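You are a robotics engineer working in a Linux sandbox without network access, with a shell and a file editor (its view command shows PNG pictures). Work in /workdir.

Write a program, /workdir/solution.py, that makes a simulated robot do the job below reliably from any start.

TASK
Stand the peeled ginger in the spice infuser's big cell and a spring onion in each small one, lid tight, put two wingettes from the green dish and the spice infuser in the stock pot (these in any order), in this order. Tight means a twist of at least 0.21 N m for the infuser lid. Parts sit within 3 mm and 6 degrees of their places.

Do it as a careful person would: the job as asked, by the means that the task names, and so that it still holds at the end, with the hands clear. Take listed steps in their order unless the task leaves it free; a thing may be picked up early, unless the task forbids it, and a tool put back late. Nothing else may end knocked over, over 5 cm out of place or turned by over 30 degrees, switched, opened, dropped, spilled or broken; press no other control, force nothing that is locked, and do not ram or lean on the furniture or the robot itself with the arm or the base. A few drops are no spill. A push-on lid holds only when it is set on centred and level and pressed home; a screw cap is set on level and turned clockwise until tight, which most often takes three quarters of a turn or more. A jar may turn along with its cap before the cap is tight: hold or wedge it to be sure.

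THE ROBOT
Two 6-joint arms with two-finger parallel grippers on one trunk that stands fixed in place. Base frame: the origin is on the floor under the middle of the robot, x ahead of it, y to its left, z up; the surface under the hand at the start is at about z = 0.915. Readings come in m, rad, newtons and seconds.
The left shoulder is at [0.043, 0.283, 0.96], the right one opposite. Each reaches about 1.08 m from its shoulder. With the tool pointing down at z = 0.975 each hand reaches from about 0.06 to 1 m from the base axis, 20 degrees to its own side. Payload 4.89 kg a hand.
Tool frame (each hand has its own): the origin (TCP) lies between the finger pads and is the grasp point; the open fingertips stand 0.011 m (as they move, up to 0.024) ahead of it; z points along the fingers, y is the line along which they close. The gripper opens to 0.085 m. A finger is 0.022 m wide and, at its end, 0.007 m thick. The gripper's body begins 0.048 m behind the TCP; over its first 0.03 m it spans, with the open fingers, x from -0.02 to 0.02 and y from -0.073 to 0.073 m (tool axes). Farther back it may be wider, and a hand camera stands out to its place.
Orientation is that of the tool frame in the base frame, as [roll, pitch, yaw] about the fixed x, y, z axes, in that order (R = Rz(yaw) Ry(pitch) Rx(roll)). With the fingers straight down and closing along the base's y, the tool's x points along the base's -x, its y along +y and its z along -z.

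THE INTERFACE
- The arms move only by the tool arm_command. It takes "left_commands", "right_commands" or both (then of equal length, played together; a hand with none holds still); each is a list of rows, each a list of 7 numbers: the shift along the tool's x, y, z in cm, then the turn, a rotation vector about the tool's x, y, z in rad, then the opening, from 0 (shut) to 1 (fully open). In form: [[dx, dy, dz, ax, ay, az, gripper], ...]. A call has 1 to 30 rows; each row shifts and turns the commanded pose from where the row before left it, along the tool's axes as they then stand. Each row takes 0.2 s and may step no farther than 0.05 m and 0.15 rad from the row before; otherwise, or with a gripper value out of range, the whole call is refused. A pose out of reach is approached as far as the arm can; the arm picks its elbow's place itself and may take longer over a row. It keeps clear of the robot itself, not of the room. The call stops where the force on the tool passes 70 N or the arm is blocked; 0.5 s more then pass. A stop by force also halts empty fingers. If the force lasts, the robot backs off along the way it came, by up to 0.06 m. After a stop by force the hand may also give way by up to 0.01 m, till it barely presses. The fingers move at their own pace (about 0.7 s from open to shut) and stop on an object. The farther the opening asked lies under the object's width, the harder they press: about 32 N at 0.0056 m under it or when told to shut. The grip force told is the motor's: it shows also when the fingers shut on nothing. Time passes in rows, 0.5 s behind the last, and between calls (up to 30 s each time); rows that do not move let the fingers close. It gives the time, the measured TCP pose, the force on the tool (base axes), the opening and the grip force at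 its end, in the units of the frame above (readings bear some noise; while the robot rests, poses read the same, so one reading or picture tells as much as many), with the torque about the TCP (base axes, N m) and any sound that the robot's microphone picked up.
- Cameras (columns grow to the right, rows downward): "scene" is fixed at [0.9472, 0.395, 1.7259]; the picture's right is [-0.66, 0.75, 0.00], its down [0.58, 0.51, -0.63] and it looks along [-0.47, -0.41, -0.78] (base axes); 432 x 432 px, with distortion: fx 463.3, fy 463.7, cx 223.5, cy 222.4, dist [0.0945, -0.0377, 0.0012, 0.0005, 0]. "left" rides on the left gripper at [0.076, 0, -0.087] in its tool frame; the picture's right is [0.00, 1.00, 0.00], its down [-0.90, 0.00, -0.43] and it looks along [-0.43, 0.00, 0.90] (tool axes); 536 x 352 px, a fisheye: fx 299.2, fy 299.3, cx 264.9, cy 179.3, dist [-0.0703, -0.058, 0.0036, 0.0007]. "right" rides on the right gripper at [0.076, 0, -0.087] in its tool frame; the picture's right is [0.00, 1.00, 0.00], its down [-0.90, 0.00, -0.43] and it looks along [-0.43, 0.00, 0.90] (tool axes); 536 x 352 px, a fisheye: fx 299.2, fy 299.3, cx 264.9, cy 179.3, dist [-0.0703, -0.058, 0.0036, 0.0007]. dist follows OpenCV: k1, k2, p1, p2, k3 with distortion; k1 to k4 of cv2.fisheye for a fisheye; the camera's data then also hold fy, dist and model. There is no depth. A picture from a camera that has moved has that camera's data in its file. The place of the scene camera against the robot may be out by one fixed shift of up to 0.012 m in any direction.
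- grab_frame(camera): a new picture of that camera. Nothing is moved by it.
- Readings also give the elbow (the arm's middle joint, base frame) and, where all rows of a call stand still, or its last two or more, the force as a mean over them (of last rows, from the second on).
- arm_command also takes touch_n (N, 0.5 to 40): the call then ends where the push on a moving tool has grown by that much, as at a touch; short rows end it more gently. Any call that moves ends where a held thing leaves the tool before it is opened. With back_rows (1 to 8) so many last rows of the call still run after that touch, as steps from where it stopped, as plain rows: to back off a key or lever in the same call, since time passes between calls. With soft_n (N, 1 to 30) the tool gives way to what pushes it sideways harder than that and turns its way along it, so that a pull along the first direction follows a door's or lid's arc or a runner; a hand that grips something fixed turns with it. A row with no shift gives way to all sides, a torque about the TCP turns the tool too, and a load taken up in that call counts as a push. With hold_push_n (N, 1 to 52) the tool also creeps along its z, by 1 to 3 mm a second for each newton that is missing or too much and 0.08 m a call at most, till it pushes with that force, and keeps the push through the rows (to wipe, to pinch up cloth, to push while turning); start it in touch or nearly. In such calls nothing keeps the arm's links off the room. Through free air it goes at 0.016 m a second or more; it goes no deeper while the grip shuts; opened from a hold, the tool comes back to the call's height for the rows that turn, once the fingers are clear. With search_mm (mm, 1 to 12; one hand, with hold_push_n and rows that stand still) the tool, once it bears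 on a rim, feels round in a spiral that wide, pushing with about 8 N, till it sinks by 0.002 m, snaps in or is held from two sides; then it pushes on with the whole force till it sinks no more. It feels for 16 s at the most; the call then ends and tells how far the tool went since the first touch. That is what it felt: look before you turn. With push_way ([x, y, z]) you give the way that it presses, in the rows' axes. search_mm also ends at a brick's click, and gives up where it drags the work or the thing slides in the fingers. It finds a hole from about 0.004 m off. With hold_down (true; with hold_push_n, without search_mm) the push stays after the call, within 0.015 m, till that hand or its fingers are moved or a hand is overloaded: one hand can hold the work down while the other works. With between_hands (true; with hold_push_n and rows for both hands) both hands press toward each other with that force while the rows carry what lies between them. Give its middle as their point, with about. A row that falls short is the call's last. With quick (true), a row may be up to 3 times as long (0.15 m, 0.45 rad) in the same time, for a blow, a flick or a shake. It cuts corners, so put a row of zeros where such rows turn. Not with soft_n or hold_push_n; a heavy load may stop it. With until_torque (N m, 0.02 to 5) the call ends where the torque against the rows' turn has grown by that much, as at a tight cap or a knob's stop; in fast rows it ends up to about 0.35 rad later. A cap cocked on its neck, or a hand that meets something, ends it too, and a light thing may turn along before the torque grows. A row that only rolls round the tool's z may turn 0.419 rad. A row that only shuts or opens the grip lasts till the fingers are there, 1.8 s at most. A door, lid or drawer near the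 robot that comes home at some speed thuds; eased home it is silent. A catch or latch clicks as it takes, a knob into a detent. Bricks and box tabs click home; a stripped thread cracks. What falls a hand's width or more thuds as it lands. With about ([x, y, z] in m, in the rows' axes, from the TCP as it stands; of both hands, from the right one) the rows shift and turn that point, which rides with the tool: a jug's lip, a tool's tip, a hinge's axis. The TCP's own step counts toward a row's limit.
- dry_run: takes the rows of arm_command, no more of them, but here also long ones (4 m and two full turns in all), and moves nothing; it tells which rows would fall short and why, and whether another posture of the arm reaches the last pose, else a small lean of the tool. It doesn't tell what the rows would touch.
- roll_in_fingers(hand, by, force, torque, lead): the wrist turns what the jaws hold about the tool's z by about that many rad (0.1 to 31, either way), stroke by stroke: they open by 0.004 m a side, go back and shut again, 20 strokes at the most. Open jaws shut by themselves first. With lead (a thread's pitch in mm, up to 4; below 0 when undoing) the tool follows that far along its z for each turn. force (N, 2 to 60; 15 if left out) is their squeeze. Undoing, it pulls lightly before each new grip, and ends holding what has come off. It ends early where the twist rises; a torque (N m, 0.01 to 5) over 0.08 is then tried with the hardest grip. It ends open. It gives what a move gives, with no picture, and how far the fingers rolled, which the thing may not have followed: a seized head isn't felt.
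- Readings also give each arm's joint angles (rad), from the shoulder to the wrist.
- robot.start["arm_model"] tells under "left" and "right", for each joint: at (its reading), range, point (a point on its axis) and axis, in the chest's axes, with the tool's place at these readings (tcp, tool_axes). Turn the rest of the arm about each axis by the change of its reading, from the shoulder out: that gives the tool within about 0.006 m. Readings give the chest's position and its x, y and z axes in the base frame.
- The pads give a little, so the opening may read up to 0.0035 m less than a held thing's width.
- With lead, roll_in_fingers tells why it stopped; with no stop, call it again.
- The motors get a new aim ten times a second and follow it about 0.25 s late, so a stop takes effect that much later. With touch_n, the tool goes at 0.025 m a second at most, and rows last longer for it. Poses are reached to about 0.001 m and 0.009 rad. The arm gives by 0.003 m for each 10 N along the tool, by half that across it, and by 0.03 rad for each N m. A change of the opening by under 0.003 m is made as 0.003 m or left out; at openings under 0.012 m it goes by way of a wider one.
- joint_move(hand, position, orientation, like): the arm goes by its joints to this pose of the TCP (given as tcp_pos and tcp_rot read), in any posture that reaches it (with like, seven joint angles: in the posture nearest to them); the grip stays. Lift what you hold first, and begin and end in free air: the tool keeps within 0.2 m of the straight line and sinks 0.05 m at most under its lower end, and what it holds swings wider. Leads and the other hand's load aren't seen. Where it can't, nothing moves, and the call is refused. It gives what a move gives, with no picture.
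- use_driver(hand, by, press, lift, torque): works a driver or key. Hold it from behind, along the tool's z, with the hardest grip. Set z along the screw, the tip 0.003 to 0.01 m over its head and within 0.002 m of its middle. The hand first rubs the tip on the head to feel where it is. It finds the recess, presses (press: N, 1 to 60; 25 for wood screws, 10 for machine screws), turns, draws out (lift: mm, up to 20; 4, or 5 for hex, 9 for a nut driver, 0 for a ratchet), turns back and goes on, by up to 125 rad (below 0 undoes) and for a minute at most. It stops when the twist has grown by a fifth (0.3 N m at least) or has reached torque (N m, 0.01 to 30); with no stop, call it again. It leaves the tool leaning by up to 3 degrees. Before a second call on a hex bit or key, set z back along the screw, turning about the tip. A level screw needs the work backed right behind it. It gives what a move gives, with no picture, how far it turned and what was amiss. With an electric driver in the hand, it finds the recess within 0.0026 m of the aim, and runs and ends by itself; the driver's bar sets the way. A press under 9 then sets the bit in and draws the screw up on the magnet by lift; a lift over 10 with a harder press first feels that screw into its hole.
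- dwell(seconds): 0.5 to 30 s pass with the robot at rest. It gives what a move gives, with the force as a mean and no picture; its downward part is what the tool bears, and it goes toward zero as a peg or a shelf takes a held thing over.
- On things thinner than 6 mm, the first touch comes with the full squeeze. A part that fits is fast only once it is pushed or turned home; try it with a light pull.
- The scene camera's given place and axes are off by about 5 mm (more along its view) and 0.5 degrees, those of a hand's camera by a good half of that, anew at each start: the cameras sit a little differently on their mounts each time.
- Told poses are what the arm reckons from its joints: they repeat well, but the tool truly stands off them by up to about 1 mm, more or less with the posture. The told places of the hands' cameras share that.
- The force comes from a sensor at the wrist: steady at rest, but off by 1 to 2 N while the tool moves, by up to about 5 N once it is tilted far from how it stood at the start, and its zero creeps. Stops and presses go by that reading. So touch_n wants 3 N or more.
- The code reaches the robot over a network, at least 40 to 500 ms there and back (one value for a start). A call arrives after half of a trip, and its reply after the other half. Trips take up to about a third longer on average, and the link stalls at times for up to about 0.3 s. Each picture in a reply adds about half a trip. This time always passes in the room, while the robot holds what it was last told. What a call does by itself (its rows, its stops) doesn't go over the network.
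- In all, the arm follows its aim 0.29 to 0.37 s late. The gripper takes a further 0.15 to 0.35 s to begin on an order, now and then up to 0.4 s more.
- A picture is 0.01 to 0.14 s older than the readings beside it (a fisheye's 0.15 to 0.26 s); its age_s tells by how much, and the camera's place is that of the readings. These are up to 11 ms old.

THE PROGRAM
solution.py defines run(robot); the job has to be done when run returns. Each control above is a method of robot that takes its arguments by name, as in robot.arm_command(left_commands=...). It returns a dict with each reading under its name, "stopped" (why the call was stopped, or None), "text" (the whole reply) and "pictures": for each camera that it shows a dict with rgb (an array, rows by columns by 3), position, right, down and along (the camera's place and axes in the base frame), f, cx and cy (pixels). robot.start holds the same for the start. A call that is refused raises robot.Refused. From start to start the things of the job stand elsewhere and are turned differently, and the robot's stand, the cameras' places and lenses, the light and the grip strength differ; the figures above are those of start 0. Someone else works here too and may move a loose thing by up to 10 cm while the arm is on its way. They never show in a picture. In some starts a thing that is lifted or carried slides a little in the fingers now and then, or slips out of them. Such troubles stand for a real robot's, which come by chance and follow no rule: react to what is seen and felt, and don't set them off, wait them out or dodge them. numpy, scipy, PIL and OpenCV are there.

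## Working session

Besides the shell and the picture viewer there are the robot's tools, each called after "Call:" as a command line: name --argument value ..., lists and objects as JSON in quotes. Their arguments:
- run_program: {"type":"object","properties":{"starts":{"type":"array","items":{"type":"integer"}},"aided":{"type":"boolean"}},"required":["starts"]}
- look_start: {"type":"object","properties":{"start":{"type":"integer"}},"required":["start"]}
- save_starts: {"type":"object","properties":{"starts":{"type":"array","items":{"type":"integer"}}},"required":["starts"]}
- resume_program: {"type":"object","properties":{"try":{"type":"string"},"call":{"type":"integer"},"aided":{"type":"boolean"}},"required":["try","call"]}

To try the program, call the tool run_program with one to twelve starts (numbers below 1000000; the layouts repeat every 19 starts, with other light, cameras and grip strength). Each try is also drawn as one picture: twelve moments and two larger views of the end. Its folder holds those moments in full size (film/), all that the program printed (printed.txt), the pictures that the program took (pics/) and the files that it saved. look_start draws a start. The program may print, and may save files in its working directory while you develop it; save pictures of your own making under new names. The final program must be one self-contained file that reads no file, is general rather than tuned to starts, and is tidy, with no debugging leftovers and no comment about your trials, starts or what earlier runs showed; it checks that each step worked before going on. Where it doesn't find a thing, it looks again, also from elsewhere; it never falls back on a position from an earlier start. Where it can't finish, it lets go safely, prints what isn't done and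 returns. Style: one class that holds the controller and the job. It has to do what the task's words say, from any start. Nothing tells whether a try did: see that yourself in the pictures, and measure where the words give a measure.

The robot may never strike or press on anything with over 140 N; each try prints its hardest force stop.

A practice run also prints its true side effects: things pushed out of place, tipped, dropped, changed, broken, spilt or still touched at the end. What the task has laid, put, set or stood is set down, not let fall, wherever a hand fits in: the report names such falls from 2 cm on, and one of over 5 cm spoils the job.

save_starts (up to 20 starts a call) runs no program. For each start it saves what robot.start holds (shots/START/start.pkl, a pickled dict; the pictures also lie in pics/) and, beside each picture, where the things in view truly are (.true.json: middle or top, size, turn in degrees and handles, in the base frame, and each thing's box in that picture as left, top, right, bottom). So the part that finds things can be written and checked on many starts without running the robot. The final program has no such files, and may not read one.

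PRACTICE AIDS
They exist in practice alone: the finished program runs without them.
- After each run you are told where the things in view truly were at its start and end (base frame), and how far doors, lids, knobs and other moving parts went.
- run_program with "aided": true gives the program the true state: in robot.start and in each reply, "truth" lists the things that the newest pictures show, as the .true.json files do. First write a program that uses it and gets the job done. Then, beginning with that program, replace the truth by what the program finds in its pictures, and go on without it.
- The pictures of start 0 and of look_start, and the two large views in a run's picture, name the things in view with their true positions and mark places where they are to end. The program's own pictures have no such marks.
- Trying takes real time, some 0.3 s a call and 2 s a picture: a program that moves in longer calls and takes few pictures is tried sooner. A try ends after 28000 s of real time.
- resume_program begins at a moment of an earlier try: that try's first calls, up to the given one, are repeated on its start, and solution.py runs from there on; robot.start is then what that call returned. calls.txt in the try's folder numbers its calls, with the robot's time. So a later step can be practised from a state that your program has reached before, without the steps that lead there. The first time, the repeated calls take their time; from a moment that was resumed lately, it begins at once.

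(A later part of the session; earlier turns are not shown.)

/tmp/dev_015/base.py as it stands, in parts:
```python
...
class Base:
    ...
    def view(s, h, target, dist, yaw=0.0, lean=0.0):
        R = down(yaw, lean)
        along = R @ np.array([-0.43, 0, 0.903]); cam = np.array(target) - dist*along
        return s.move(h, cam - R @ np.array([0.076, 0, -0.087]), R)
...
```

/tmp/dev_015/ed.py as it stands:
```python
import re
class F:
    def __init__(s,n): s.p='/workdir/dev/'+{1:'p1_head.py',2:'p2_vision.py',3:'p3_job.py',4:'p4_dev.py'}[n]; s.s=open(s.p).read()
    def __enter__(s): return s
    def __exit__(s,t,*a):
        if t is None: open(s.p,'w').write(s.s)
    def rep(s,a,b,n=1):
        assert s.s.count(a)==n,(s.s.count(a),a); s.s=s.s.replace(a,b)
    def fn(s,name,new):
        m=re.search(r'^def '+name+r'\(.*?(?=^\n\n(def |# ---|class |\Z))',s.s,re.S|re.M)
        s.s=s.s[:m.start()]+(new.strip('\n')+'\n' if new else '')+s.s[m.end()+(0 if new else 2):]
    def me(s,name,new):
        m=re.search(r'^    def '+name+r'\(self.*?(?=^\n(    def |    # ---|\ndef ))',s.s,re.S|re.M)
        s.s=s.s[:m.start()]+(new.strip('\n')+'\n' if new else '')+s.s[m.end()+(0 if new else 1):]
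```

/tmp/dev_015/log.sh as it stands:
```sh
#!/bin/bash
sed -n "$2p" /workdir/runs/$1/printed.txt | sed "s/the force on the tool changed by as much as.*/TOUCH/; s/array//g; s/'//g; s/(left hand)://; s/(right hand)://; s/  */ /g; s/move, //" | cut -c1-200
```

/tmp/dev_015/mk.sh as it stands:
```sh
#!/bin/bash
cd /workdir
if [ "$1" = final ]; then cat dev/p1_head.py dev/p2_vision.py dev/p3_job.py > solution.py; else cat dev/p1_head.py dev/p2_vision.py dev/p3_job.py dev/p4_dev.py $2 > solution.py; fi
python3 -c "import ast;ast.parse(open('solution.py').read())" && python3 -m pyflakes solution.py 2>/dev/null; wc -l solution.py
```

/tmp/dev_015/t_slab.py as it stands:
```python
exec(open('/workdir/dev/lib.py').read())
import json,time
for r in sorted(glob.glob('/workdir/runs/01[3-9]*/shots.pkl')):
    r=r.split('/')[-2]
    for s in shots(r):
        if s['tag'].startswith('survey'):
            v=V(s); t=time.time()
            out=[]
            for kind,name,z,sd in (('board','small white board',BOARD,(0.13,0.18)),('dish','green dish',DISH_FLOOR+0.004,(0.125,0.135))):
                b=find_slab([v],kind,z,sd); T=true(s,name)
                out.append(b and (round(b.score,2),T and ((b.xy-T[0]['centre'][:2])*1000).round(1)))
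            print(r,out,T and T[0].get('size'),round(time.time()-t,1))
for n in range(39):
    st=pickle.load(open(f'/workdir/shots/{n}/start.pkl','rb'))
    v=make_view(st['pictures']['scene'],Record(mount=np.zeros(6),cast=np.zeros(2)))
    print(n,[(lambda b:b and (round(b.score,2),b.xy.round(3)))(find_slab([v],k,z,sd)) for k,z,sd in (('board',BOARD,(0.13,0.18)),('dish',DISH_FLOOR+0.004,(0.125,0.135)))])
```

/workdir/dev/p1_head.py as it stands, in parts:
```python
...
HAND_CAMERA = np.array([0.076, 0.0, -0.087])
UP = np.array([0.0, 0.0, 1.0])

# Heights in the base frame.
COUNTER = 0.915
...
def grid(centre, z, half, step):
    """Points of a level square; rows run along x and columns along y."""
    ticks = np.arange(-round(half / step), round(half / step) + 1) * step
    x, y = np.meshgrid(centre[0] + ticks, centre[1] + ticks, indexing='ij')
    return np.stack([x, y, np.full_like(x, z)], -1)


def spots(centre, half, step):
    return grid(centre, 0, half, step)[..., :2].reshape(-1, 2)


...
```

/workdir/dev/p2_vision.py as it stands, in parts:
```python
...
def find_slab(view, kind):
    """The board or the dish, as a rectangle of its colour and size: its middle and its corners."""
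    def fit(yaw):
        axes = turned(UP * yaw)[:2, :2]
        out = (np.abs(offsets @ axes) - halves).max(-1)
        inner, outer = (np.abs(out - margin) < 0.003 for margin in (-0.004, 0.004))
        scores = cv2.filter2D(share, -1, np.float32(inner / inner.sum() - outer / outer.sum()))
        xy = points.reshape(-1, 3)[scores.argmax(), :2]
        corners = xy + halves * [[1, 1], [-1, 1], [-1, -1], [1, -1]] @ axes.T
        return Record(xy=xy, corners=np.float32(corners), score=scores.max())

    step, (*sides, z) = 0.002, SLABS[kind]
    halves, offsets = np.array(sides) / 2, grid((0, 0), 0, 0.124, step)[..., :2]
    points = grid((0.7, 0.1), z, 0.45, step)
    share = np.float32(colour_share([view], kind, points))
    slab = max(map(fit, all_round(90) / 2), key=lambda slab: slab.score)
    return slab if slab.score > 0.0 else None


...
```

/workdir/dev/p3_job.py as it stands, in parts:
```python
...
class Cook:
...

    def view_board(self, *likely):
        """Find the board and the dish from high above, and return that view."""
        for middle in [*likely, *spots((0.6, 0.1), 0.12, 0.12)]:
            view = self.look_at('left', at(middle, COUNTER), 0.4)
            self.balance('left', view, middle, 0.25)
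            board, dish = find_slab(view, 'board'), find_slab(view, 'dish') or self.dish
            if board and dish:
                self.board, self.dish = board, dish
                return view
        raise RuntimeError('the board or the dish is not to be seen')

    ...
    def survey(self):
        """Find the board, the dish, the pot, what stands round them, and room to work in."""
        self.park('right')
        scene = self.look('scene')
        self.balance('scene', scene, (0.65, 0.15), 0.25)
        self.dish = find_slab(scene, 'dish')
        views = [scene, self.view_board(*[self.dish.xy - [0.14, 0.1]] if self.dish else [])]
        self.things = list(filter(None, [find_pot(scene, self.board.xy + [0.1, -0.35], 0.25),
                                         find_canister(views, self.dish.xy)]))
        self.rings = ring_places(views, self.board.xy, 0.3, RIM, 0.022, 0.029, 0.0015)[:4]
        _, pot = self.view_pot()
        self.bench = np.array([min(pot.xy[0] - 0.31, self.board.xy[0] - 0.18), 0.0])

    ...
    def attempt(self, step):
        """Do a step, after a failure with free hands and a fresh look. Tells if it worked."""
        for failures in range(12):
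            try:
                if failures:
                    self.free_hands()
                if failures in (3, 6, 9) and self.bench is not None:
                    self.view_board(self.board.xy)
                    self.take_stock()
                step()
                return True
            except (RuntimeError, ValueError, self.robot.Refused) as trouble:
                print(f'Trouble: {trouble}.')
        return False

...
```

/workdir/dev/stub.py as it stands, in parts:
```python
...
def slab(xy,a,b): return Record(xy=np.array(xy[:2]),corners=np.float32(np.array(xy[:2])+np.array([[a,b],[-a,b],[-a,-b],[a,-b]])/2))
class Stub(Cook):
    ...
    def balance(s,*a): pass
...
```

```bash
cd /workdir && python3 - <<'E'
exec(open('dev/ed.py').read())
with F(2) as f:
    f.rep("slab.score > 0.0 else", "slab.score > 0.42 else")
with F(3) as f:
    f.rep("""    def view_board(self, *likely):
        \"\"\"Find the board and the dish from high above, and return that view.\"\"\"
        for middle in [*likely, *spots((0.6, 0.1), 0.12, 0.12)]:
""", """    def view_board(self):
        \"\"\"Find the board and the dish from high above, and return that view.\"\"\"
        likely = [slab.xy for slab in (self.board, self.dish) if slab]
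        for middle in [*likely, WORK_AREA, *spots(WORK_AREA, 0.12, 0.12)]:
""")
    f.rep("""        self.balance('scene', scene, (0.65, 0.15), 0.25)
        self.dish = find_slab(scene, 'dish')
        views = [scene, self.view_board(*[self.dish.xy - [0.14, 0.1]] if self.dish else [])]
""", """        self.balance('scene', scene, WORK_AREA, 0.25)
        self.board, self.dish = find_slab(scene, 'board'), find_slab(scene, 'dish')
        views = [scene, self.view_board()]
""")
    f.rep("self.view_board(self.board.xy)", "self.view_board()")
with F(1) as f:
    f.rep("UP = np.array([0.0, 0.0, 1.0])\n", "UP = np.array([0.0, 0.0, 1.0])\nWORK_AREA = (0.65, 0.12)  # the middle of the counter within reach\n")
with F(2) as f:
    f.rep("grid((0.7, 0.1), z, 0.45, step)", "grid(WORK_AREA, z, 0.48, step)")
E
bash dev/mk.sh dev; cat dev/t_slab.py | head -40; cat dev/stub.py | head -60
```

```text
1574 solution.py
exec(open('/workdir/dev/lib.py').read())
ims=[];L=[]
for d in sorted(sum([glob.glob('runs/%s*'%a) for a in sys.argv[1:]],[])):
    S=shots(os.path.basename(d)); out=[]; bad=False
    for s in [s for s in S if s['tag'].startswith('view_board')][:3]:
        v=V(s); B=true(s,'small white board') or true(S[0],'small white board')
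        c=find_cast(v,grid(B[0]['centre'],COUNTER,0.25,0.01)); v.warm-=c[0]; v.tint-=c[1]
        for k,n in (('board','small white board'),('dish','green dish')):
            f=find_slab(v,k); T=true(s,n); e=gap(f.xy,T[0]['centre']) if f and T else 1
            out.append(f"{k[0]} {e*1000:.0f} {f and round(f.score,2)}")
            if e>0.008 and len(ims)<6:
                im=rgb(s); cv2.drawContours(im,cv2.findContours(np.uint8(colour_of(v,k)>0),cv2.RETR_LIST,cv2.CHAIN_APPROX_NONE)[0],-1,(0,120,255),1); ims.append(np.uint8(im*(0.5+0.5*v.clear[...,None]))); L.append(d[5:]+k)
    print(d[5:8]+'/'+d[14:],' '.join(out),end=' | ')
if ims: sheet('/tmp/s.png',ims,3,0.8,L)
import sys,json,time,pickle,inspect
exec(open('/workdir/dev/p1_head.py').read()+open('/workdir/dev/p2_vision.py').read()+open('/workdir/dev/p3_job.py').read())
np.set_printoptions(precision=3,suppress=True,linewidth=200,legacy='1.25')
S=pickle.load(open('/workdir/runs/013_start2/shots.pkl','rb'))
p=[p for p in S if 'view_pot' in p['tag']][0]
pv=make_view(p['pic'],Record(mount=p['mount'],cast=p['cast']),Record(**p['tool'])); ppot=find_pot(pv,(0.68,-0.267),0.05); HEAP=heap_in_pot(pv,ppot)
find_pot=find_lid=lambda *a: None
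def heap_in_pot(view,pot): return lambda xy: HEAP(xy[...,:2]-pot.xy+ppot.xy)

def layout(i):
    T=[t for j in (i,i+19) for c in ('scene','left','right') for t in json.load(open(f'/workdir/shots/{j}/pics/000_{c}.true.json'))['things'] if 'centre' in t]
    L={}
    for t in T:
        l=L.setdefault(t['name'],[])
        if all(gap(t['centre'],u['centre'])>0.01 for u in l): l.append(t)
    return L
def slab(xy,a,b): return Record(xy=np.array(xy[:2]),corners=np.float32(np.array(xy[:2])+np.array([[a,b],[-a,b],[-a,-b],[a,-b]])/2))
class Stub(Cook):
    def __init__(s,i):
        st=pickle.load(open(f'/workdir/shots/{i}/start.pkl','rb')); s.aim=None; super().__init__(Record(start=st,Refused=KeyError))
        L=layout(i); W=np.mean([t['centre'] for t in L['wingette']],0)[:2]
        pot=np.array(L['stock pot'][0]['centre'][:2]) if 'stock pot' in L else np.round((W-[0.03,0.433]-[0.68,-0.217])/0.05)*0.05+[0.68,-0.217]
        s.dish=slab(W,0.135,0.125); s.board=slab(L['small white board'][0]['centre'] if 'small white board' in L else W-[0.15,0.043],0.13,0.18)
        s.things=[Record(kind='pot',xy=pot,spine=np.zeros(2),radius=0.13,top=POT_RIM),Record(kind='canister',xy=pot+[0.109,0.294],spine=np.zeros(2),radius=0.048,top=CANISTER_TOP)]
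        for n,k in (('spice infuser','infuser'),('peeled ginger piece','ginger'),('spring onion piece','onion'),('infuser lid','lid'),('wingette','wingette')):
            for t in L[n]: s.note(make_thing(k,at(t['centre'],s.ground(t['centre'])),turned(UP*np.radians(t['yaw']))))
        s.bench=np.array([min(pot[0]-0.31,s.board.xy[0]-0.18),0.0]); s.rings=[]; s.last=None
    def tool(s,h): return s.aim[h] if s.aim else super().tool(h)
    def look(s,c): return None
    def balance(s,*a): pass
    def forget(s,t): s.last=t; super().forget(t)
    def spot(s,v,kind,near,half):
        if s.last is not None and s.last.kind==kind and gap(s.last.xy,near)<1e-6: return s.note(s.last)
        return s.known(kind)
    def holds(s,*a): return True
    def take_stock(s): pass
    def grip(s,h,w,**k): s.aim[h].opening=w
    def view_pot(s):
        s.look_at('right', at(s.known('pot').xy, POT_FLOOR), 0.41); return None,s.known('pot')
    def play(s,h,poses,**o):
        fs=[f.function for f in inspect.stack()[2:5]]
        st=[posture(h,*p) for p in poses]; m=max(a.stretch for a in st); r=max(abs(a.roll) for a in st)
        th=[t for t in s.things if not(fs[:2]==['lower','pick'] and t is s.last)]
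        c=np.min([clearances(h,s.balls(h),*p,th) for p in poses],0)
        if m>0.808 or r>3.0 or min(a.stretch for a in st)<0.2: print('    REACH',h,fs,round(m,3),round(r,2))
        if c.min()<0.001 and 'grip' not in fs: print('    CLEAR',h,fs,th[c.argmin()-1].kind,round(c.min(),4))
        s.aim[h].position,s.aim[h].axes=poses[-1]; return True
    def choose(s,h,options,ignore=None):
        t=time.time(); o=super().choose(h,options,ignore); f=inspect.stack()[1].function
        if o is None or (f!='look_at' and (o.cost>1 or 'stow' in f)):
            y,l=yaw_and_lean(o.axes) if o else (0,0)
            print('  ',f,h,ignore and ignore.kind,o and (o.positions[0][:2]-(s.known('pot').xy if 'stow' in f or 'pot' in f else 0),round(y,2),l,'cost',round(o.cost,2)),f'{time.time()-t:.1f}s')
        return o
if __name__=='__main__':
  for i in map(int,sys.argv[1:]):
    s=Stub(i); print(i,s.known('pot').xy)
    try:
        s.bring_infuser()
        for k in ('ginger','onion','onion','onion','lid'):
            s.pick('left',s.known(k)); s.go('left',at(s.bench,1.047),tool_axes(0)); s.load['left']=None
```

Call:
run_program --starts '[114,117,121,122,123,124,125,126,127,129,131,132]' --aided true

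```text
start 114: the program ran to its end; ended at 1193 s after 613 calls; force stops 0; side effects: none; picture: runs/021_start114/film.png
truly, at the start (base frame, m): spice infuser middle [0.407, 0.123, 0.945], turned -98.0 degrees; peeled ginger piece middle [0.6, 0.155, 0.947], turned 0.0 degrees; spring onion piece middle [0.522, 0.157, 0.947], turned -90.0 degrees; spring onion piece middle [0.522, 0.107, 0.947], turned -90.0 degrees; spring onion piece middle [0.586, 0.103, 0.947], turned -90.0 degrees; infuser lid middle [0.56, 0.228, 0.937], turned -90.0 degrees; wingette middle [0.742, 0.218, 0.931], turned -86.0 degrees; wingette middle [0.678, 0.218, 0.931], turned -94.0 degrees; small white board middle [0.56, 0.175, 0.919], turned -90.0 degrees; trivet middle [0.62, 0.39, 0.924], turned -90.0 degrees; green dish middle [0.71, 0.218, 0.921], turned -90.0 degrees; salt canister lid middle [0.789, 0.077, 1.06], turned -28.0 degrees; red salt canister middle [0.789, 0.077, 0.989], turned -28.0 degrees; ginger root middle [0.82, 0.37, 0.929], turned -70.0 degrees
truly, at the end (base frame, m): spice infuser middle [0.368, 0.0, 0.945], turned 3.0 degrees; peeled ginger piece middle [0.361, 0.0, 0.98], turned 15.0 degrees; spring onion piece middle [0.522, 0.157, 0.947], turned -90.0 degrees; spring onion piece middle [0.522, 0.107, 0.947], turned -90.0 degrees; spring onion piece middle [0.586, 0.103, 0.947], turned -90.0 degrees; infuser lid middle [0.56, 0.228, 0.937], turned -90.0 degrees; wingette middle [0.742, 0.218, 0.931], turned -86.0 degrees; stock pot top [0.68, -0.217, 0.92], turned -90.0 degrees; wingette middle [0.678, 0.218, 0.931], turned -94.0 degrees; trivet middle [0.62, 0.39, 0.924], turned -90.0 degrees; chicken wing middle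 [0.578, -0.582, 0.937]; chicken wing middle [0.636, -0.478, 0.938]; foam meat tray middle [0.623, -0.531, 0.938], turned -97.0 degrees; soaked meat pad middle [0.622, -0.533, 0.922], its own corners [[0.566, -0.391, 0.921], [0.529, -0.647, 0.921], [0.669, -0.67, 0.928], [0.708, -0.418, 0.925]], 100% lying open; chicken wing middle [0.633, -0.254, 0.94]; small white board middle [0.56, 0.175, 0.919], turned -90.0 degrees
truly, parts that move: top pantry drawers pan drawer slides from 0 (shut) to 475 (open) mm: 0 at the start, 0 to 0 on the way, 0 at the end; left front knob turns from 180 (shut) to 0 (open) degrees: 180 at the start, 180 to 180 on the way, 180 at the end; left rear knob turns from 180 (shut) to 0 (open) degrees: 180 at the start, 180 to 180 on the way, 180 at the end
Trouble: stopped in row 22 (left hand): the held thing left the tool; the commanded pose is now the measured one.
Trouble: the infuser is not to be seen.
Trouble: the infuser is not to be seen.
Trouble: the infuser is not to be seen.
Trouble: the infuser is not to be seen.
Trouble: the infuser is not to be seen.
Trouble: the infuser is not to be seen.
Trouble: the infuser is not to be seen.
Trouble: the infuser is not to be seen.
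Trouble: the infuser is not to be seen.
Trouble: the infuser is not to be seen.
Trouble: the infuser is not to be seen.
Not done: filling the infuser, putting the lid on, tightening the lid, putting the infuser in the pot, putting the wingettes in the pot

start 117: the program ran to its end; ended at 567 s after 232 calls; force stops 0; side effects: none; picture: runs/021_start117/film.png
truly, at the start (base frame, m): spice infuser middle [0.683, 0.103, 0.945], turned 92.0 degrees; peeled ginger piece middle [0.571, 0.193, 0.947], turned -4.0 degrees; spring onion piece middle [0.494, 0.2, 0.947], turned -94.0 degrees; spring onion piece middle [0.49, 0.15, 0.947], turned -94.0 degrees; spring onion piece middle [0.554, 0.142, 0.947], turned -94.0 degrees; infuser lid middle [0.536, 0.268, 0.937], turned -94.0 degrees; wingette middle [0.665, 0.262, 0.931], turned -95.0 degrees; wingette middle [0.729, 0.261, 0.931], turned -87.0 degrees; trivet middle [0.62, 0.44, 0.924], turned -90.0 degrees; small white board middle [0.533, 0.216, 0.919], turned -94.0 degrees; green dish middle [0.697, 0.261, 0.921], turned -91.0 degrees; stock pot middle [0.68, -0.167, 1.003], turned -90.0 degrees; chicken wing middle [0.633, -0.204, 0.94]; salt canister lid middle [0.789, 0.127, 1.06], turned -28.0 degrees; red salt canister middle [0.789, 0.127, 0.989], turned -28.0 degrees; ginger root middle [0.82, 0.42, 0.929], turned -70.0 degrees
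truly, at the end (base frame, m): wingette middle [0.68, -0.168, 0.952], turned 1.0 degrees; chicken wing middle [0.578, -0.532, 0.937]; small white board middle [0.533, 0.216, 0.919], turned -94.0 degrees; trivet middle [0.62, 0.44, 0.924], turned -90.0 degrees; chicken wing middle [0.636, -0.428, 0.938]; foam meat tray middle [0.623, -0.481, 0.938], turned -97.0 degrees; soaked meat pad middle [0.622, -0.483, 0.922], its own corners [[0.566, -0.341, 0.921], [0.529, -0.597, 0.921], [0.669, -0.62, 0.928], [0.708, -0.368, 0.925]], 100% lying open; top pantry drawers pan drawer middle [0.447, -0.38, 0.782], slid to 0.0 (shut 0.0, open 0.475); chicken wing middle [0.655, -0.537, 0.938]; chicken wing middle [0.692, -0.444, 0.943]; stock pot middle [0.68, -0.167, 1.003], turned -90.0 degrees; green dish middle [0.697, 0.261, 0.921], turned -91.0 degrees; pot holder middle [0.623, 0.668, 0.918], its own corners [[0.534, 0.761, 0.919], [0.529, 0.584, 0.918], [0.706, 0.577, 0.919], [0.712, 0.754, 0.918]], 100% lying open
truly, parts that move: left rear knob turns from 180 (shut) to 0 (open) degrees: 180 at the start, 180 to 180 on the way, 180 at the end; top pantry drawers pan drawer slides from 0 (shut) to 475 (open) mm: 0 at the start, 0 to 0 on the way, 0 at the end; left front knob turns from 180 (shut) to 0 (open) degrees: 180 at the start, 180 to 180 on the way, 180 at the end
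Done.

start 121: the program ran to its end; ended at 698 s after 260 calls; force stops 0; side effects: none; picture: runs/021_start121/film.png
truly, at the start (base frame, m): spice infuser middle [0.523, 0.104, 0.945], turned 140.0 degrees; peeled ginger piece middle [0.7, 0.205, 0.947], turned 0.0 degrees; spring onion piece middle [0.622, 0.207, 0.947], turned -90.0 degrees; spring onion piece middle [0.622, 0.157, 0.947], turned -90.0 degrees; spring onion piece middle [0.686, 0.153, 0.947], turned -90.0 degrees; infuser lid middle [0.608, 0.3, 0.935], turned 161.0 degrees; wingette middle [0.851, 0.265, 0.931], turned -87.0 degrees; wingette middle [0.787, 0.267, 0.931], turned -95.0 degrees; stock pot middle [0.78, -0.167, 1.003], turned -90.0 degrees; small white board middle [0.66, 0.225, 0.919], turned -90.0 degrees; trivet middle [0.72, 0.44, 0.924], turned -90.0 degrees
truly, at the end (base frame, m): infuser lid middle [0.833, -0.108, 0.985], turned 32.0 degrees; wingette middle [0.76, -0.157, 0.948], turned 84.0 degrees; chicken wing middle [0.678, -0.532, 0.937]; top pantry drawers pan drawer middle [0.547, -0.38, 0.782], slid to 0.0 (shut 0.0, open 0.475); small white board middle [0.66, 0.225, 0.919], turned -90.0 degrees; trivet middle [0.72, 0.44, 0.924], turned -90.0 degrees; foam meat tray middle [0.723, -0.481, 0.938], turned -97.0 degrees; chicken wing middle [0.736, -0.428, 0.938]; soaked meat pad middle [0.722, -0.483, 0.922], its own corners [[0.666, -0.341, 0.921], [0.629, -0.597, 0.921], [0.769, -0.62, 0.928], [0.808, -0.368, 0.925]], 100% lying open
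truly, parts that move: top pantry drawers pan drawer slides from 0 (shut) to 475 (open) mm: 0 at the start, 0 to 0 on the way, 0 at the end; left rear knob turns from 180 (shut) to 0 (open) degrees: 180 at the start, 180 to 180 on the way, 180 at the end; top left drawers drawer slides from 0 (shut) to 475 (open) mm: 0 at the start, 0 to 0 on the way, 0 at the end; left front knob turns from 180 (shut) to 0 (open) degrees: 180 at the start, 180 to 180 on the way, 180 at the end
Done.

start 122: the program ran to its end; ended at 530 s after 231 calls; force stops 0; side effects: none; picture: runs/021_start122/film.png
truly, at the start (base frame, m): spice infuser middle [0.493, 0.06, 0.945], turned 152.0 degrees; peeled ginger piece middle [0.7, 0.105, 0.947], turned 0.0 degrees; spring onion piece middle [0.622, 0.107, 0.947], turned -90.0 degrees; spring onion piece middle [0.622, 0.057, 0.947], turned -90.0 degrees; spring onion piece middle [0.686, 0.053, 0.947], turned -90.0 degrees; infuser lid middle [0.682, 0.169, 0.937], turned 10.0 degrees; wingette middle [0.857, 0.162, 0.931], turned -87.0 degrees; stock pot top [0.78, -0.267, 0.92], turned -90.0 degrees; wingette middle [0.792, 0.164, 0.931], turned -95.0 degrees; small white board middle [0.66, 0.125, 0.919], turned -90.0 degrees; chicken wing middle [0.733, -0.304, 0.94]; stock pot middle [0.78, -0.267, 1.003], turned -90.0 degrees
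truly, at the end (base frame, m): infuser lid middle [0.708, -0.249, 0.985], turned -7.0 degrees; wingette middle [0.798, -0.255, 0.953], turned -144.0 degrees; top left drawers drawer middle [0.548, 0.465, 0.784], slid to 0.0 (shut 0.0, open 0.475); top pantry drawers pan drawer middle [0.547, -0.48, 0.782], slid to 0.0 (shut 0.0, open 0.475); trivet middle [0.72, 0.34, 0.924], turned -90.0 degrees; chicken wing middle [0.734, -0.306, 0.94]
truly, parts that move: top pantry drawers pan drawer slides from 0 (shut) to 475 (open) mm: 0 at the start, 0 to 0 on the way, 0 at the end; top left drawers drawer slides from 0 (shut) to 475 (open) mm: 0 at the start, 0 to 0 on the way, 0 at the end; left rear knob turns from 180 (shut) to 0 (open) degrees: 180 at the start, 180 to 180 on the way, 180 at the end
Done.

start 123: the program ran to its end; ended at 625 s after 269 calls; force stops 0; side effects: none; picture: runs/021_start123/film.png
truly, at the start (base frame, m): spice infuser middle [0.621, 0.072, 0.945], turned -108.0 degrees; peeled ginger piece middle [0.8, 0.155, 0.947], turned 0.0 degrees; spring onion piece middle [0.722, 0.157, 0.947], turned -90.0 degrees; spring onion piece middle [0.722, 0.107, 0.947], turned -90.0 degrees; spring onion piece middle [0.786, 0.103, 0.947], turned -90.0 degrees; infuser lid middle [0.714, 0.24, 0.937], turned -155.0 degrees; wingette middle [0.942, 0.218, 0.931], turned -86.0 degrees; wingette middle [0.878, 0.218, 0.931], turned -94.0 degrees
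truly, at the end (base frame, m): wingette middle [0.854, -0.2, 0.948], turned 81.0 degrees
truly, parts that move: top pantry drawers pan drawer slides from 0 (shut) to 475 (open) mm: 0 at the start, 0 to 0 on the way, 0 at the end; left rear knob turns from 180 (shut) to 0 (open) degrees: 180 at the start, 180 to 180 on the way, 180 at the end; left front knob turns from 180 (shut) to 0 (open) degrees: 180 at the start, 180 to 180 on the way, 180 at the end
Trouble: stopped in row 13 (left hand): the held thing left the tool; the commanded pose is now the measured one.
Trouble: stopped in row 26 (left hand): the held thing left the tool; the commanded pose is now the measured one.
Done.

start 124: the program ran to its end; ended at 528 s after 229 calls; force stops 0; side effects: none; picture: runs/021_start124/film.png
truly, at the start (base frame, m): spice infuser middle [0.601, 0.028, 0.945], turned 167.0 degrees; peeled ginger piece middle [0.637, 0.208, 0.947], turned 1.0 degrees; spring onion piece middle [0.559, 0.209, 0.947], turned -89.0 degrees; spring onion piece middle [0.56, 0.159, 0.947], turned -89.0 degrees; spring onion piece middle [0.624, 0.156, 0.947], turned -89.0 degrees; infuser lid middle [0.599, 0.291, 0.937], turned -22.0 degrees; wingette middle [0.794, 0.263, 0.931], turned -88.0 degrees; wingette middle [0.73, 0.265, 0.931], turned -96.0 degrees; small white board middle [0.597, 0.227, 0.919], turned -89.0 degrees; trivet middle [0.67, 0.44, 0.924], turned -90.0 degrees; green dish middle [0.762, 0.264, 0.921], turned -92.0 degrees; chicken wing middle [0.683, -0.204, 0.94]; stock pot middle [0.73, -0.167, 1.003], turned -90.0 degrees
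truly, at the end (base frame, m): infuser lid middle [0.656, -0.15, 0.985], turned -44.0 degrees; wingette middle [0.727, -0.138, 0.943], turned -145.0 degrees; chicken wing middle [0.628, -0.532, 0.937]; small white board middle [0.597, 0.227, 0.919], turned -89.0 degrees; trivet middle [0.67, 0.44, 0.924], turned -90.0 degrees; chicken wing middle [0.686, -0.428, 0.938]; foam meat tray middle [0.673, -0.481, 0.938], turned -97.0 degrees; soaked meat pad middle [0.672, -0.483, 0.922], its own corners [[0.616, -0.341, 0.921], [0.579, -0.597, 0.921], [0.719, -0.62, 0.928], [0.758, -0.368, 0.925]], 100% lying open; top pantry drawers pan drawer middle [0.497, -0.38, 0.782], slid to 0.0 (shut 0.0, open 0.475); chicken wing middle [0.705, -0.537, 0.938]; chicken wing middle [0.683, -0.207, 0.94]; chicken wing middle [0.742, -0.444, 0.943]
truly, parts that move: top pantry drawers pan drawer slides from 0 (shut) to 475 (open) mm: 0 at the start, 0 to 0 on the way, 0 at the end; top left drawers drawer slides from 0 (shut) to 475 (open) mm: 0 at the start, 0 to 0 on the way, 0 at the end; left rear knob turns from 180 (shut) to 0 (open) degrees: 180 at the start, 180 to 180 on the way, 180 at the end
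Done.

start 125: the program ran to its end; ended at 598 s after 256 calls; force stops 0; side effects: none; picture: runs/021_start125/film.png
truly, at the start (base frame, m): spice infuser middle [0.697, 0.106, 0.945], turned -54.0 degrees; peeled ginger piece middle [0.8, 0.255, 0.947], turned 0.0 degrees; spring onion piece middle [0.722, 0.257, 0.947], turned -90.0 degrees; spring onion piece middle [0.722, 0.207, 0.947], turned -90.0 degrees; spring onion piece middle [0.786, 0.203, 0.947], turned -90.0 degrees; infuser lid middle [0.706, 0.329, 0.937], turned -36.0 degrees; wingette middle [0.883, 0.315, 0.931], turned -92.0 degrees; wingette middle [0.947, 0.317, 0.931], turned -84.0 degrees; small white board middle [0.76, 0.275, 0.919], turned -90.0 degrees; trivet middle [0.82, 0.49, 0.924], turned -90.0 degrees
truly, at the end (base frame, m): spice infuser middle [0.884, -0.109, 0.95], turned -32.0 degrees; infuser lid middle [0.884, -0.109, 0.985], turned -127.0 degrees; wingette middle [0.946, -0.14, 0.965], turned 128.0 degrees
truly, parts that move: left rear knob turns from 180 (shut) to 0 (open) degrees: 180 at the start, 180 to 180 on the way, 180 at the end; left front knob turns from 180 (shut) to 0 (open) degrees: 180 at the start, 180 to 180 on the way, 180 at the end
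Trouble: stopped in row 17 (left hand): the held thing left the tool; the commanded pose is now the measured one.
Done.

start 126: the program ran to its end; ended at 582 s after 235 calls; force stops 0; side effects: none; picture: runs/021_start126/film.png
truly, at the start (base frame, m): spice infuser middle [0.63, 0.045, 0.945], turned 166.0 degrees; peeled ginger piece middle [0.8, 0.155, 0.947], turned 0.0 degrees; spring onion piece middle [0.722, 0.157, 0.947], turned -90.0 degrees; spring onion piece middle [0.722, 0.107, 0.947], turned -90.0 degrees; spring onion piece middle [0.786, 0.103, 0.947], turned -90.0 degrees; infuser lid middle [0.76, 0.228, 0.937], turned -90.0 degrees; wingette middle [0.948, 0.214, 0.931], turned -87.0 degrees; wingette middle [0.884, 0.214, 0.931], turned -95.0 degrees; small white board middle [0.76, 0.175, 0.919], turned -90.0 degrees; trivet middle [0.82, 0.39, 0.924], turned -90.0 degrees
truly, at the end (base frame, m): wingette middle [0.878, -0.209, 0.953], turned 13.0 degrees
truly, parts that move: left rear knob turns from 180 (shut) to 0 (open) degrees: 180 at the start, 180 to 180 on the way, 180 at the end; left front knob turns from 180 (shut) to 0 (open) degrees: 180 at the start, 180 to 180 on the way, 180 at the end
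Done.

start 127: the program ran to its end; ended at 618 s after 239 calls; force stops 0; side effects: none; picture: runs/021_start127/film.png
truly, at the start (base frame, m): spice infuser middle [0.835, -0.042, 0.945], turned 12.0 degrees; peeled ginger piece middle [0.734, 0.104, 0.947], turned -2.0 degrees; spring onion piece middle [0.657, 0.108, 0.947], turned -92.0 degrees; spring onion piece middle [0.655, 0.059, 0.947], turned -92.0 degrees; spring onion piece middle [0.719, 0.052, 0.947], turned -92.0 degrees; infuser lid middle [0.666, 0.199, 0.937], turned 99.0 degrees; wingette middle [0.823, 0.164, 0.931], turned -95.0 degrees; wingette middle [0.887, 0.163, 0.931], turned -87.0 degrees; small white board middle [0.695, 0.125, 0.919], turned -92.0 degrees
truly, at the end (base frame, m): infuser lid middle [0.755, -0.249, 0.985], turned -66.0 degrees; wingette middle [0.843, -0.265, 0.953], turned -160.0 degrees
truly, parts that move: top left drawers drawer slides from 0 (shut) to 475 (open) mm: 0 at the start, 0 to 0 on the way, 0 at the end; left rear knob turns from 180 (shut) to 0 (open) degrees: 180 at the start, 180 to 180 on the way, 180 at the end
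Done.

start 129: the program ran to its end; ended at 553 s after 241 calls; force stops 0; side effects: none; picture: runs/021_start129/film.png
truly, at the start (base frame, m): spice infuser middle [0.526, 0.03, 0.945], turned -27.0 degrees; peeled ginger piece middle [0.6, 0.155, 0.947], turned 0.0 degrees; spring onion piece middle [0.522, 0.157, 0.947], turned -90.0 degrees; spring onion piece middle [0.522, 0.107, 0.947], turned -90.0 degrees; spring onion piece middle [0.586, 0.103, 0.947], turned -90.0 degrees; infuser lid middle [0.501, 0.243, 0.936], turned 72.0 degrees; wingette middle [0.678, 0.218, 0.931], turned -94.0 degrees; stock pot top [0.68, -0.217, 0.92], turned -90.0 degrees; wingette middle [0.742, 0.218, 0.931], turned -86.0 degrees; stock pot middle [0.68, -0.217, 1.003], turned -90.0 degrees; chicken wing middle [0.633, -0.254, 0.94]; small white board middle [0.56, 0.175, 0.919], turned -90.0 degrees; trivet middle [0.62, 0.39, 0.924], turned -90.0 degrees; chicken wing middle [0.739, -0.211, 0.936]; salt canister lid middle [0.789, 0.077, 1.06], turned -28.0 degrees; green dish middle [0.71, 0.218, 0.921], turned -90.0 degrees
truly, at the end (base frame, m): wingette middle [0.661, -0.199, 0.948], turned 17.0 degrees; trivet middle [0.62, 0.39, 0.924], turned -90.0 degrees; chicken wing middle [0.578, -0.582, 0.937]; chicken wing middle [0.636, -0.478, 0.938]; foam meat tray middle [0.623, -0.531, 0.938], turned -97.0 degrees; chicken wing middle [0.626, -0.261, 0.94]; soaked meat pad middle [0.622, -0.533, 0.922], its own corners [[0.566, -0.391, 0.921], [0.529, -0.647, 0.921], [0.669, -0.67, 0.928], [0.708, -0.418, 0.925]], 100% lying open; small white board middle [0.56, 0.175, 0.919], turned -90.0 degrees; top pantry drawers pan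 drawer middle [0.447, -0.43, 0.782], slid to 0.0 (shut 0.0, open 0.475); chicken wing middle [0.692, -0.494, 0.943]; stock pot middle [0.68, -0.217, 1.003], turned -90.0 degrees; chicken wing middle [0.655, -0.587, 0.938]; pot holder middle [0.623, 0.618, 0.918], its own corners [[0.534, 0.711, 0.919], [0.529, 0.534, 0.918], [0.706, 0.527, 0.919], [0.712, 0.704, 0.918]], 100% lying open
truly, parts that move: left front knob turns from 180 (shut) to 0 (open) degrees: 180 at the start, 180 to 180 on the way, 180 at the end; left rear knob turns from 180 (shut) to 0 (open) degrees: 180 at the start, 180 to 180 on the way, 180 at the end; top pantry drawers pan drawer slides from 0 (shut) to 475 (open) mm: 0 at the start, 0 to 0 on the way, 0 at the end
Done.

start 131: the program ran to its end; ended at 579 s after 245 calls; force stops 0; side effects: none; picture: runs/021_start131/film.png
truly, at the start (base frame, m): spice infuser middle [0.682, 0.032, 0.945], turned -18.0 degrees; peeled ginger piece middle [0.684, 0.197, 0.947], turned -4.0 degrees; spring onion piece middle [0.606, 0.204, 0.947], turned -94.0 degrees; spring onion piece middle [0.603, 0.154, 0.947], turned -94.0 degrees; spring onion piece middle [0.667, 0.146, 0.947], turned -94.0 degrees; infuser lid middle [0.609, 0.279, 0.937], turned -15.0 degrees; wingette middle [0.842, 0.268, 0.931], turned -86.0 degrees; wingette middle [0.778, 0.268, 0.931], turned -94.0 degrees; small white board middle [0.646, 0.219, 0.919], turned -94.0 degrees
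truly, at the end (base frame, m): wingette middle [0.79, -0.159, 0.952], turned -159.0 degrees; chicken wing middle [0.678, -0.532, 0.937]; small white board middle [0.646, 0.219, 0.919], turned -94.0 degrees; top pantry drawers pan drawer middle [0.547, -0.38, 0.782], slid to 0.0 (shut 0.0, open 0.475); trivet middle [0.72, 0.44, 0.924], turned -90.0 degrees; foam meat tray middle [0.723, -0.481, 0.938], turned -97.0 degrees; chicken wing middle [0.736, -0.428, 0.938]; soaked meat pad middle [0.722, -0.483, 0.922], its own corners [[0.666, -0.341, 0.921], [0.629, -0.597, 0.921], [0.769, -0.62, 0.928], [0.808, -0.368, 0.925]], 100% lying open
truly, parts that move: top pantry drawers pan drawer slides from 0 (shut) to 475 (open) mm: 0 at the start, 0 to 0 on the way, 0 at the end; left rear knob turns from 180 (shut) to 0 (open) degrees: 180 at the start, 180 to 180 on the way, 180 at the end
Done.

start 132: the program ran to its end; ended at 545 s after 236 calls; force stops 0; side effects: none; picture: runs/021_start132/film.png
truly, at the start (base frame, m): spice infuser middle [0.596, 0.068, 0.945], turned 152.0 degrees; peeled ginger piece middle [0.7, 0.205, 0.947], turned 0.0 degrees; spring onion piece middle [0.622, 0.207, 0.947], turned -90.0 degrees; spring onion piece middle [0.622, 0.157, 0.947], turned -90.0 degrees; spring onion piece middle [0.686, 0.153, 0.947], turned -90.0 degrees; infuser lid middle [0.66, 0.278, 0.937], turned -90.0 degrees; wingette middle [0.796, 0.266, 0.931], turned -91.0 degrees; stock pot top [0.78, -0.167, 0.92], turned -90.0 degrees; wingette middle [0.86, 0.269, 0.931], turned -83.0 degrees; small white board middle [0.66, 0.225, 0.919], turned -90.0 degrees; trivet middle [0.72, 0.44, 0.924], turned -90.0 degrees
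truly, at the end (base frame, m): infuser lid middle [0.71, -0.149, 0.985], turned -107.0 degrees; wingette middle [0.796, -0.156, 0.951], turned 124.0 degrees; chicken wing middle [0.678, -0.532, 0.937]; top pantry drawers pan drawer middle [0.547, -0.38, 0.782], slid to 0.0 (shut 0.0, open 0.475); small white board middle [0.66, 0.225, 0.919], turned -90.0 degrees; trivet middle [0.72, 0.44, 0.924], turned -90.0 degrees; foam meat tray middle [0.723, -0.481, 0.938], turned -97.0 degrees; chicken wing middle [0.736, -0.428, 0.938]; soaked meat pad middle [0.722, -0.483, 0.922], its own corners [[0.666, -0.341, 0.921], [0.629, -0.597, 0.921], [0.769, -0.62, 0.928], [0.808, -0.368, 0.925]], 100% lying open
truly, parts that move: top pantry drawers pan drawer slides from 0 (shut) to 475 (open) mm: 0 at the start, 0 to 0 on the way, 0 at the end; left front knob turns from 180 (shut) to 0 (open) degrees: 180 at the start, 180 to 180 on the way, 180 at the end; left rear knob turns from 180 (shut) to 0 (open) degrees: 180 at the start, 180 to 180 on the way, 180 at the end
Done.
```

```bash
cd /workdir && cat dev/step.sh dev/log.sh dev/show.py dev/lib.py; bash dev/step.sh 021_start114 fill_infuser | head -40 | cut -c1-260
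```

```text
#!/bin/bash
# step.sh run stepname
awk "/STEP/{f=0} /STEP $2/{f=1} f" /workdir/runs/$1/log.txt | sed "s/the force on the tool changed by as much as.*/TOUCH/; s/array//g; s/'//g; s/(left hand)://; s/(right hand)://; s/  */ /g; s/move, //; s/; the commanded.*//; s/[(),]//g; s/ Mz [-0-9.]*//; s/tilt 0.0 //; s/\b0\././g" | cut -c1-150
#!/bin/bash
sed -n "$2p" /workdir/runs/$1/log.txt | sed "s/the force on the tool changed by as much as.*/TOUCH/; s/array//g; s/'//g; s/(left hand)://; s/(right hand)://; s/  */ /g; s/move, //" | cut -c1-200
exec(open('/workdir/dev/lib.py').read())
# show.py cols scale run:n,n run:n ...
ims, L = [], []
for a in sys.argv[3:]:
    run, ns = a.split(':'); S = {s['n']: s for s in shots(run)}
    for n in ns.split(','): ims.append(rgb(S[int(n)])); L.append(f"{run} {n} {S[int(n)]['tag']}")
sheet('/tmp/s.png', ims, int(sys.argv[1]), float(sys.argv[2]), L)
import pickle, sys, glob, os
import numpy as np, cv2
np.set_printoptions(precision=4, suppress=True, linewidth=200, legacy='1.25')
src = ''.join(open(f'/workdir/dev/{p}').read() for p in ('p1_head.py', 'p2_vision.py', 'p3_job.py'))
exec(compile(src, 'sol', 'exec'), globals())
def shots(run): return pickle.load(open(f'/workdir/runs/{run}/shots.pkl', 'rb'))
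def shot(run, n): return next(s for s in shots(run) if s['n'] == n)
def V(s): return make_view(s['pic'], Record(mount=s['mount'], cast=s['cast']), s['tool'] and Record(**s['tool']))
def rgb(s): return np.asarray(s['pic']['rgb'], np.uint8).copy()
def sheet(out, ims, cols, scale=1.0, labels=None):
    ims = [cv2.resize(i, None, fx=scale, fy=scale, interpolation=cv2.INTER_AREA if scale < 1 else cv2.INTER_CUBIC) for i in ims]
    h = max(i.shape[0] for i in ims); w = max(i.shape[1] for i in ims); rows = -(-len(ims) // cols)
    S = np.zeros((rows * h, cols * w, 3), np.uint8)
    for k, i in enumerate(ims):
        if i.ndim == 2: i = np.dstack([i] * 3)
        i = np.ascontiguousarray(i)
        if labels: cv2.putText(i, str(labels[k]), (3, 14), 0, 0.45, (255, 255, 0), 1)
        S[k // cols * h:k // cols * h + i.shape[0], k % cols * w:k % cols * w + i.shape[1]] = i
    cv2.imwrite(out, S[..., ::-1])
def true(s, name): return [t for t in s['truth'] or [] if t['name'] == name and 'centre' in t]
[50 93s] STEP fill_infuser
[53 98s] spot infuser [ .3686 -. ] yaw 3 {rim: .9661 dividers: .8182} err [ .6 -. ] true z .945 yaw 3.0 tilt 0
 cells [None None None None]
[53 98s] choose plan_grasp left [.6003 .155  .981 ] -1.5600615235582902 [. .] cost .19 gap .0334 .0s
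[56 103s] spot ginger [.6005 .1553] yaw 2 {misfit: .0004} err [.5 .3] true z .947 yaw .0 tilt 0
[56 103s] choose plan_grasp left [.6005 .1553 .981 ] -1.531728585551206 [. .] cost .0 gap .0337 .0s
[57 109s] left [lower] 22 {touch_n: 4} off [-.4 .1 -.2] z .9808 F [.4 -.3 .3] w .0401 .1 
[58 111s] left [set_fingers] 1 {} off [-.3 . -.1] z .9808 F [.4 -.6 .3] w .0161 10.8 
 GINGER 59 [-7. . 35. 12. 80. .] [.368 .0 .945]
[59 116s] left [go] 22 {} off [ .1 -.1 7.3] z 1.0501 F [.5 -.6 .2] w .0125 .0 row 22 the held thing left the tool
Trouble: stopped in row 22 the held thing left the tool
[60 117s] left [set_fingers] 1 {} off [-.2 . . ] z 1.0501 F [.2 -.2 .1] w .0283 .1 
[61 118s] left [rise] 1 {} off [-.2 . . ] z 1.0501 F [.2 -.5 .0] w .0283 .1 
[64 122s] spot ginger None
[68 130s] spot infuser None
[71 134s] spot infuser None
[74 138s] spot infuser None
[77 143s] spot infuser None
[80 148s] spot infuser None
[83 154s] spot infuser None
[86 159s] spot infuser None
[89 163s] spot infuser None
[92 169s] spot infuser None
[96 180s] spot infuser None
[99 185s] spot infuser None
[102 191s] spot infuser None
[105 197s] spot infuser None
[109 209s] spot infuser None
[112 214s] spot infuser None
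Trouble: the infuser is not to be seen.
[116 223s] spot infuser None
[119 227s] spot infuser None
[122 231s] spot infuser None
[125 235s] spot infuser None
[128 241s] spot infuser None
[131 246s] spot infuser None
[134 251s] spot infuser None
[137 257s] spot infuser None
[140 263s] spot infuser None
[144 274s] spot infuser None
```

```bash
cd /workdir && for r in 123 125; do grep -n -B6 -A8 "Trouble" runs/021_start$r/log.txt | cut -c1-230 | head -60; echo ======; done; python3 dev/slides.py 021 | head -30
```

```text
39-[70 141s]   choose plan_grasp left (array([0.7221, 0.108 , 0.981 ]), (1.398273706593365, array([0., 0.])), 'cost', 0.05, 'gap', 0.0302) 0.0s
40-[73 144s]   spot onion (array([0.7218, 0.1078]), 'yaw', 85, 'tilt', 0.0, {'misfit': 0.0006}, 'err [-0.2  0.8] true z 0.947 yaw -90.0 tilt 0')
41-[73 144s]   choose plan_grasp left (array([0.7218, 0.1078, 0.981 ]), (1.481097678725149, array([0., 0.])), 'cost', 0.01, 'gap', 0.0315) 0.0s
42-[74 149s]      left ['move', 'lower'] 22 {'touch_n': 4} off [-0.5 -0.   0.4] z 0.9814 F [0.1, 0.6, 0.1] Mz -0.01 w 0.0367 0.0 
43-[75 152s]      left ['move', 'set_fingers'] 1 {} off [-0.4 -0.1  0.3] z 0.9814 F [0.1, 0.5, 0.0] Mz 0.0 w 0.0127 13.8 
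44-[76 155s]      left ['move', 'go'] 25 {} off [88.1 92.   0. ] z 1.0434 F [0.0, 0.2, -0.4] Mz 0.0 w 0.0084 0.0  row 13 (left hand): the held thing left the tool; the commanded 
45:Trouble: stopped in row 13 (left hand): the held thing left the tool; the commanded pose is now the measured one.
46-[77 156s]      left ['move', 'set_fingers'] 1 {} off [ 0.2  0.3 -0.3] z 1.0431 F [0.1, -0.1, -0.4] Mz 0.0 w 0.0245 0.0 
47-[78 157s]      left ['move', 'rise'] 1 {} off [0.2 0.  0.5] z 1.0504 F [0.0, 0.1, -0.2] Mz -0.01 w 0.0245 0.1 
48-[81 160s]   spot onion (array([0.6909, 0.0741]), 'yaw', -38, 'tilt', 0.0, {'misfit': 0.0004}, 'err [-0.1  0.1] true z 0.939 yaw -119.0 tilt 0')
49-[85 170s]   spot infuser (array([0.5652, 0.0009]), 'yaw', -1, 'tilt', 0.0, {'rim': 0.9825, 'dividers': 0.8171}, 'err [-0.8 -0.1] true z 0.945 yaw 0.0 tilt 0')
50-        cells [(0.7, -1, 0.83), None, None, None]
51-[85 170s]   choose plan_grasp left (array([0.7865, 0.103 , 0.981 ]), (0.14566137157227985, array([0., 0.])), 'cost', 0.0, 'gap', 0.0521) 0.0s
52-[88 174s]   spot onion (array([0.7868, 0.1031]), 'yaw', 26, 'tilt', 0.0, {'misfit': 0.0005}, 'err [0.8 0.1] true z 0.947 yaw -90.0 tilt 0')
53-[88 174s]   choose plan_grasp left (array([0.7868, 0.1031, 0.981 ]), (0.1953128093742464, array([0., 0.])), 'cost', 0.01, 'gap', 0.0523) 0.0s
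--
89-[133 266s]   spot lid (array([0.7135, 0.2396]), 'yaw', 0, 'tilt', 0.0, {'score': 0.514}, 'err [-0.5 -0.4] true z 0.937 yaw -155.0 tilt 0')
90-[133 266s]   choose plan_grasp left (array([0.7135, 0.2396, 0.9623]), (0.0, array([0., 0.])), 'cost', 0.0, 'gap', 0.1964) 0.0s
91-[134 271s]      left ['move', 'lower'] 19 {'touch_n': 4} off [ 0.5 -0.2 -0.3] z 0.962 F [0.1, 0.3, 0.2] Mz -0.02 w 0.0463 0.1 
92-[135 273s]      left ['move', 'set_fingers'] 1 {} off [ 0.3 -0.2 -0.2] z 0.962 F [-0.2, 0.4, 0.0] Mz -0.01 w 0.0216 39.9 
93-[135 273s]   choose set_down left (array([ 0.5664, -0.12  ,  0.954 ]), (0.0, array([0., 0.])), 'cost', 1.2, 'gap', 0.0364) 0.0s
94-[136 278s]      left ['move', 'go'] 27 {} off [ 0.5 -1.  26.9] z 1.0029 F [-0.2, 0.0, -0.3] Mz 0.0 w 0.0 32.5  row 26 (left hand): the held thing left the tool; the commanded 
95:Trouble: stopped in row 26 (left hand): the held thing left the tool; the commanded pose is now the measured one.
96-[137 280s]      left ['move', 'set_fingers'] 1 {} off [ 0.  -0.1 -0.2] z 1.0027 F [-0.2, 0.1, 0.0] Mz 0.01 w 0.0161 0.0 
97-[141 285s]   spot lid (array([ 0.5592, -0.1097]), 'yaw', 0, 'tilt', 0.0, {'score': 0.6102}, 'err [-0.8  0.3] true z 0.929 yaw -153.0 tilt 0')
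98-[145 294s]   spot infuser (array([0.5652, 0.0006]), 'yaw', 0, 'tilt', 0.0, {'rim': 0.9841, 'dividers': 0.9314}, 'err [-0.8 -0.4] true z 0.945 yaw 0.0 tilt 0')
99-        cells [(0.7, -2, 0.83), (0.3, 3, 0.6), (0.3, -2, 0.56), (0.4, -9, 0.65)]
100-[145 294s]   choose plan_grasp left (array([ 0.5592, -0.1097,  0.9543]), (0.2617993877991494, array([0., 0.])), 'cost', 0.02, 'gap', 0.0278) 0.0s
101-[148 298s]   spot lid (array([ 0.5597, -0.1102]), 'yaw', 0, 'tilt', 0.0, {'score': 0.6497}, 'err [-0.3 -0.2] true z 0.929 yaw -153.0 tilt 0')
102-[148 298s]   choose plan_grasp left (array([ 0.5597, -0.1102,  0.9543]), (0.2617993877991494, array([0., 0.])), 'cost', 0.0, 'gap', 0.0282) 0.0s
103-[149 303s]      left ['move', 'lower'] 19 {'touch_n': 4} off [ 0.5 -0.  -0.6] z 0.9537 F [-0.2, -0.1, 0.0] Mz 0.01 w 0.0461 0.1 
======
37-[67 136s]   choose plan_grasp left (array([0.7215, 0.2048, 0.981 ]), (1.1192504999915664, array([0., 0.])), 'cost', 0.14, 'gap', 0.0284) 0.0s
38-[70 141s]   spot onion (array([0.7233, 0.2087]), 'yaw', 59, 'tilt', 0.0, {'misfit': 0.0008}, 'err [1.3 1.7] true z 0.947 yaw -90.0 tilt 0')
39-[70 141s]   choose plan_grasp left (array([0.7233, 0.2087, 0.981 ]), (1.298823558207608, array([0., 0.])), 'cost', 0.03, 'gap', 0.0282) 0.0s
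40-[71 146s]      left ['move', 'lower'] 21 {'touch_n': 4} off [ 0.4 -0.1  0.6] z 0.9816 F [0.1, 0.3, 0.0] Mz 0.0 w 0.0368 0.0 
41-[72 148s]      left ['move', 'set_fingers'] 1 {} off [ 0.3 -0.1  0.5] z 0.9816 F [0.1, 0.3, 0.1] Mz 0.0 w 0.0128 12.7 
42-[73 152s]      left ['move', 'go'] 24 {} off [ 55.4 101.2  -0.2] z 1.0434 F [0.1, 0.9, -0.4] Mz -0.01 w 0.0096 0.1  row 17 (left hand): the held thing left the tool; the commanded 
43:Trouble: stopped in row 17 (left hand): the held thing left the tool; the commanded pose is now the measured one.
44-[74 154s]      left ['move', 'set_fingers'] 1 {} off [ 0.  -0.2  0.1] z 1.0435 F [-0.1, 1.0, -0.6] Mz -0.01 w 0.0256 0.0 
45-[75 154s]      left ['move', 'rise'] 1 {} off [-0.1 -0.4 -0. ] z 1.05 F [0.2, 0.9, -0.3] Mz -0.01 w 0.0256 0.0 
46-[78 158s]   spot onion (array([0.6624, 0.0997]), 'yaw', 46, 'tilt', 0.0, {'misfit': 0.0005}, 'err [0.4 0.7] true z 0.939 yaw -175.0 tilt 0')
47-[82 166s]   spot infuser (array([0.5704, 0.0003]), 'yaw', -1, 'tilt', 0.0, {'rim': 0.9918, 'dividers': 0.8914}, 'err [0.4 0.3] true z 0.945 yaw -1.0 tilt 0')
48-        cells [(0.6, -2, 0.76), None, None, None]
49-[82 166s]   choose plan_grasp left (array([0.6624, 0.0997, 0.973 ]), (0.025056565953287653, array([0., 0.])), 'cost', 0.01, 'gap', 0.0721) 0.0s
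50-[85 171s]   spot onion (array([0.6628, 0.0995]), 'yaw', 56, 'tilt', 0.0, {'misfit': 0.0003}, 'err [0.8 0.5] true z 0.939 yaw -175.0 tilt 0')
51-[85 171s]   choose plan_grasp left (array([0.6628, 0.0995, 0.973 ]), (-0.06472116045629785, array([0., 0.])), 'cost', 0.01, 'gap', 0.0694) 0.0s
======
021/114 ginger; 021/123 onion; 021/123 lid; 021/125 onion; 
ginger 11 out 1 [(8, 1, '021/121'), (5, 0, '021/131')]
onion 33 out 2 []
lid 11 out 1 []
closed infuser 11 out 0 []
wingette 22 out 0 []
```

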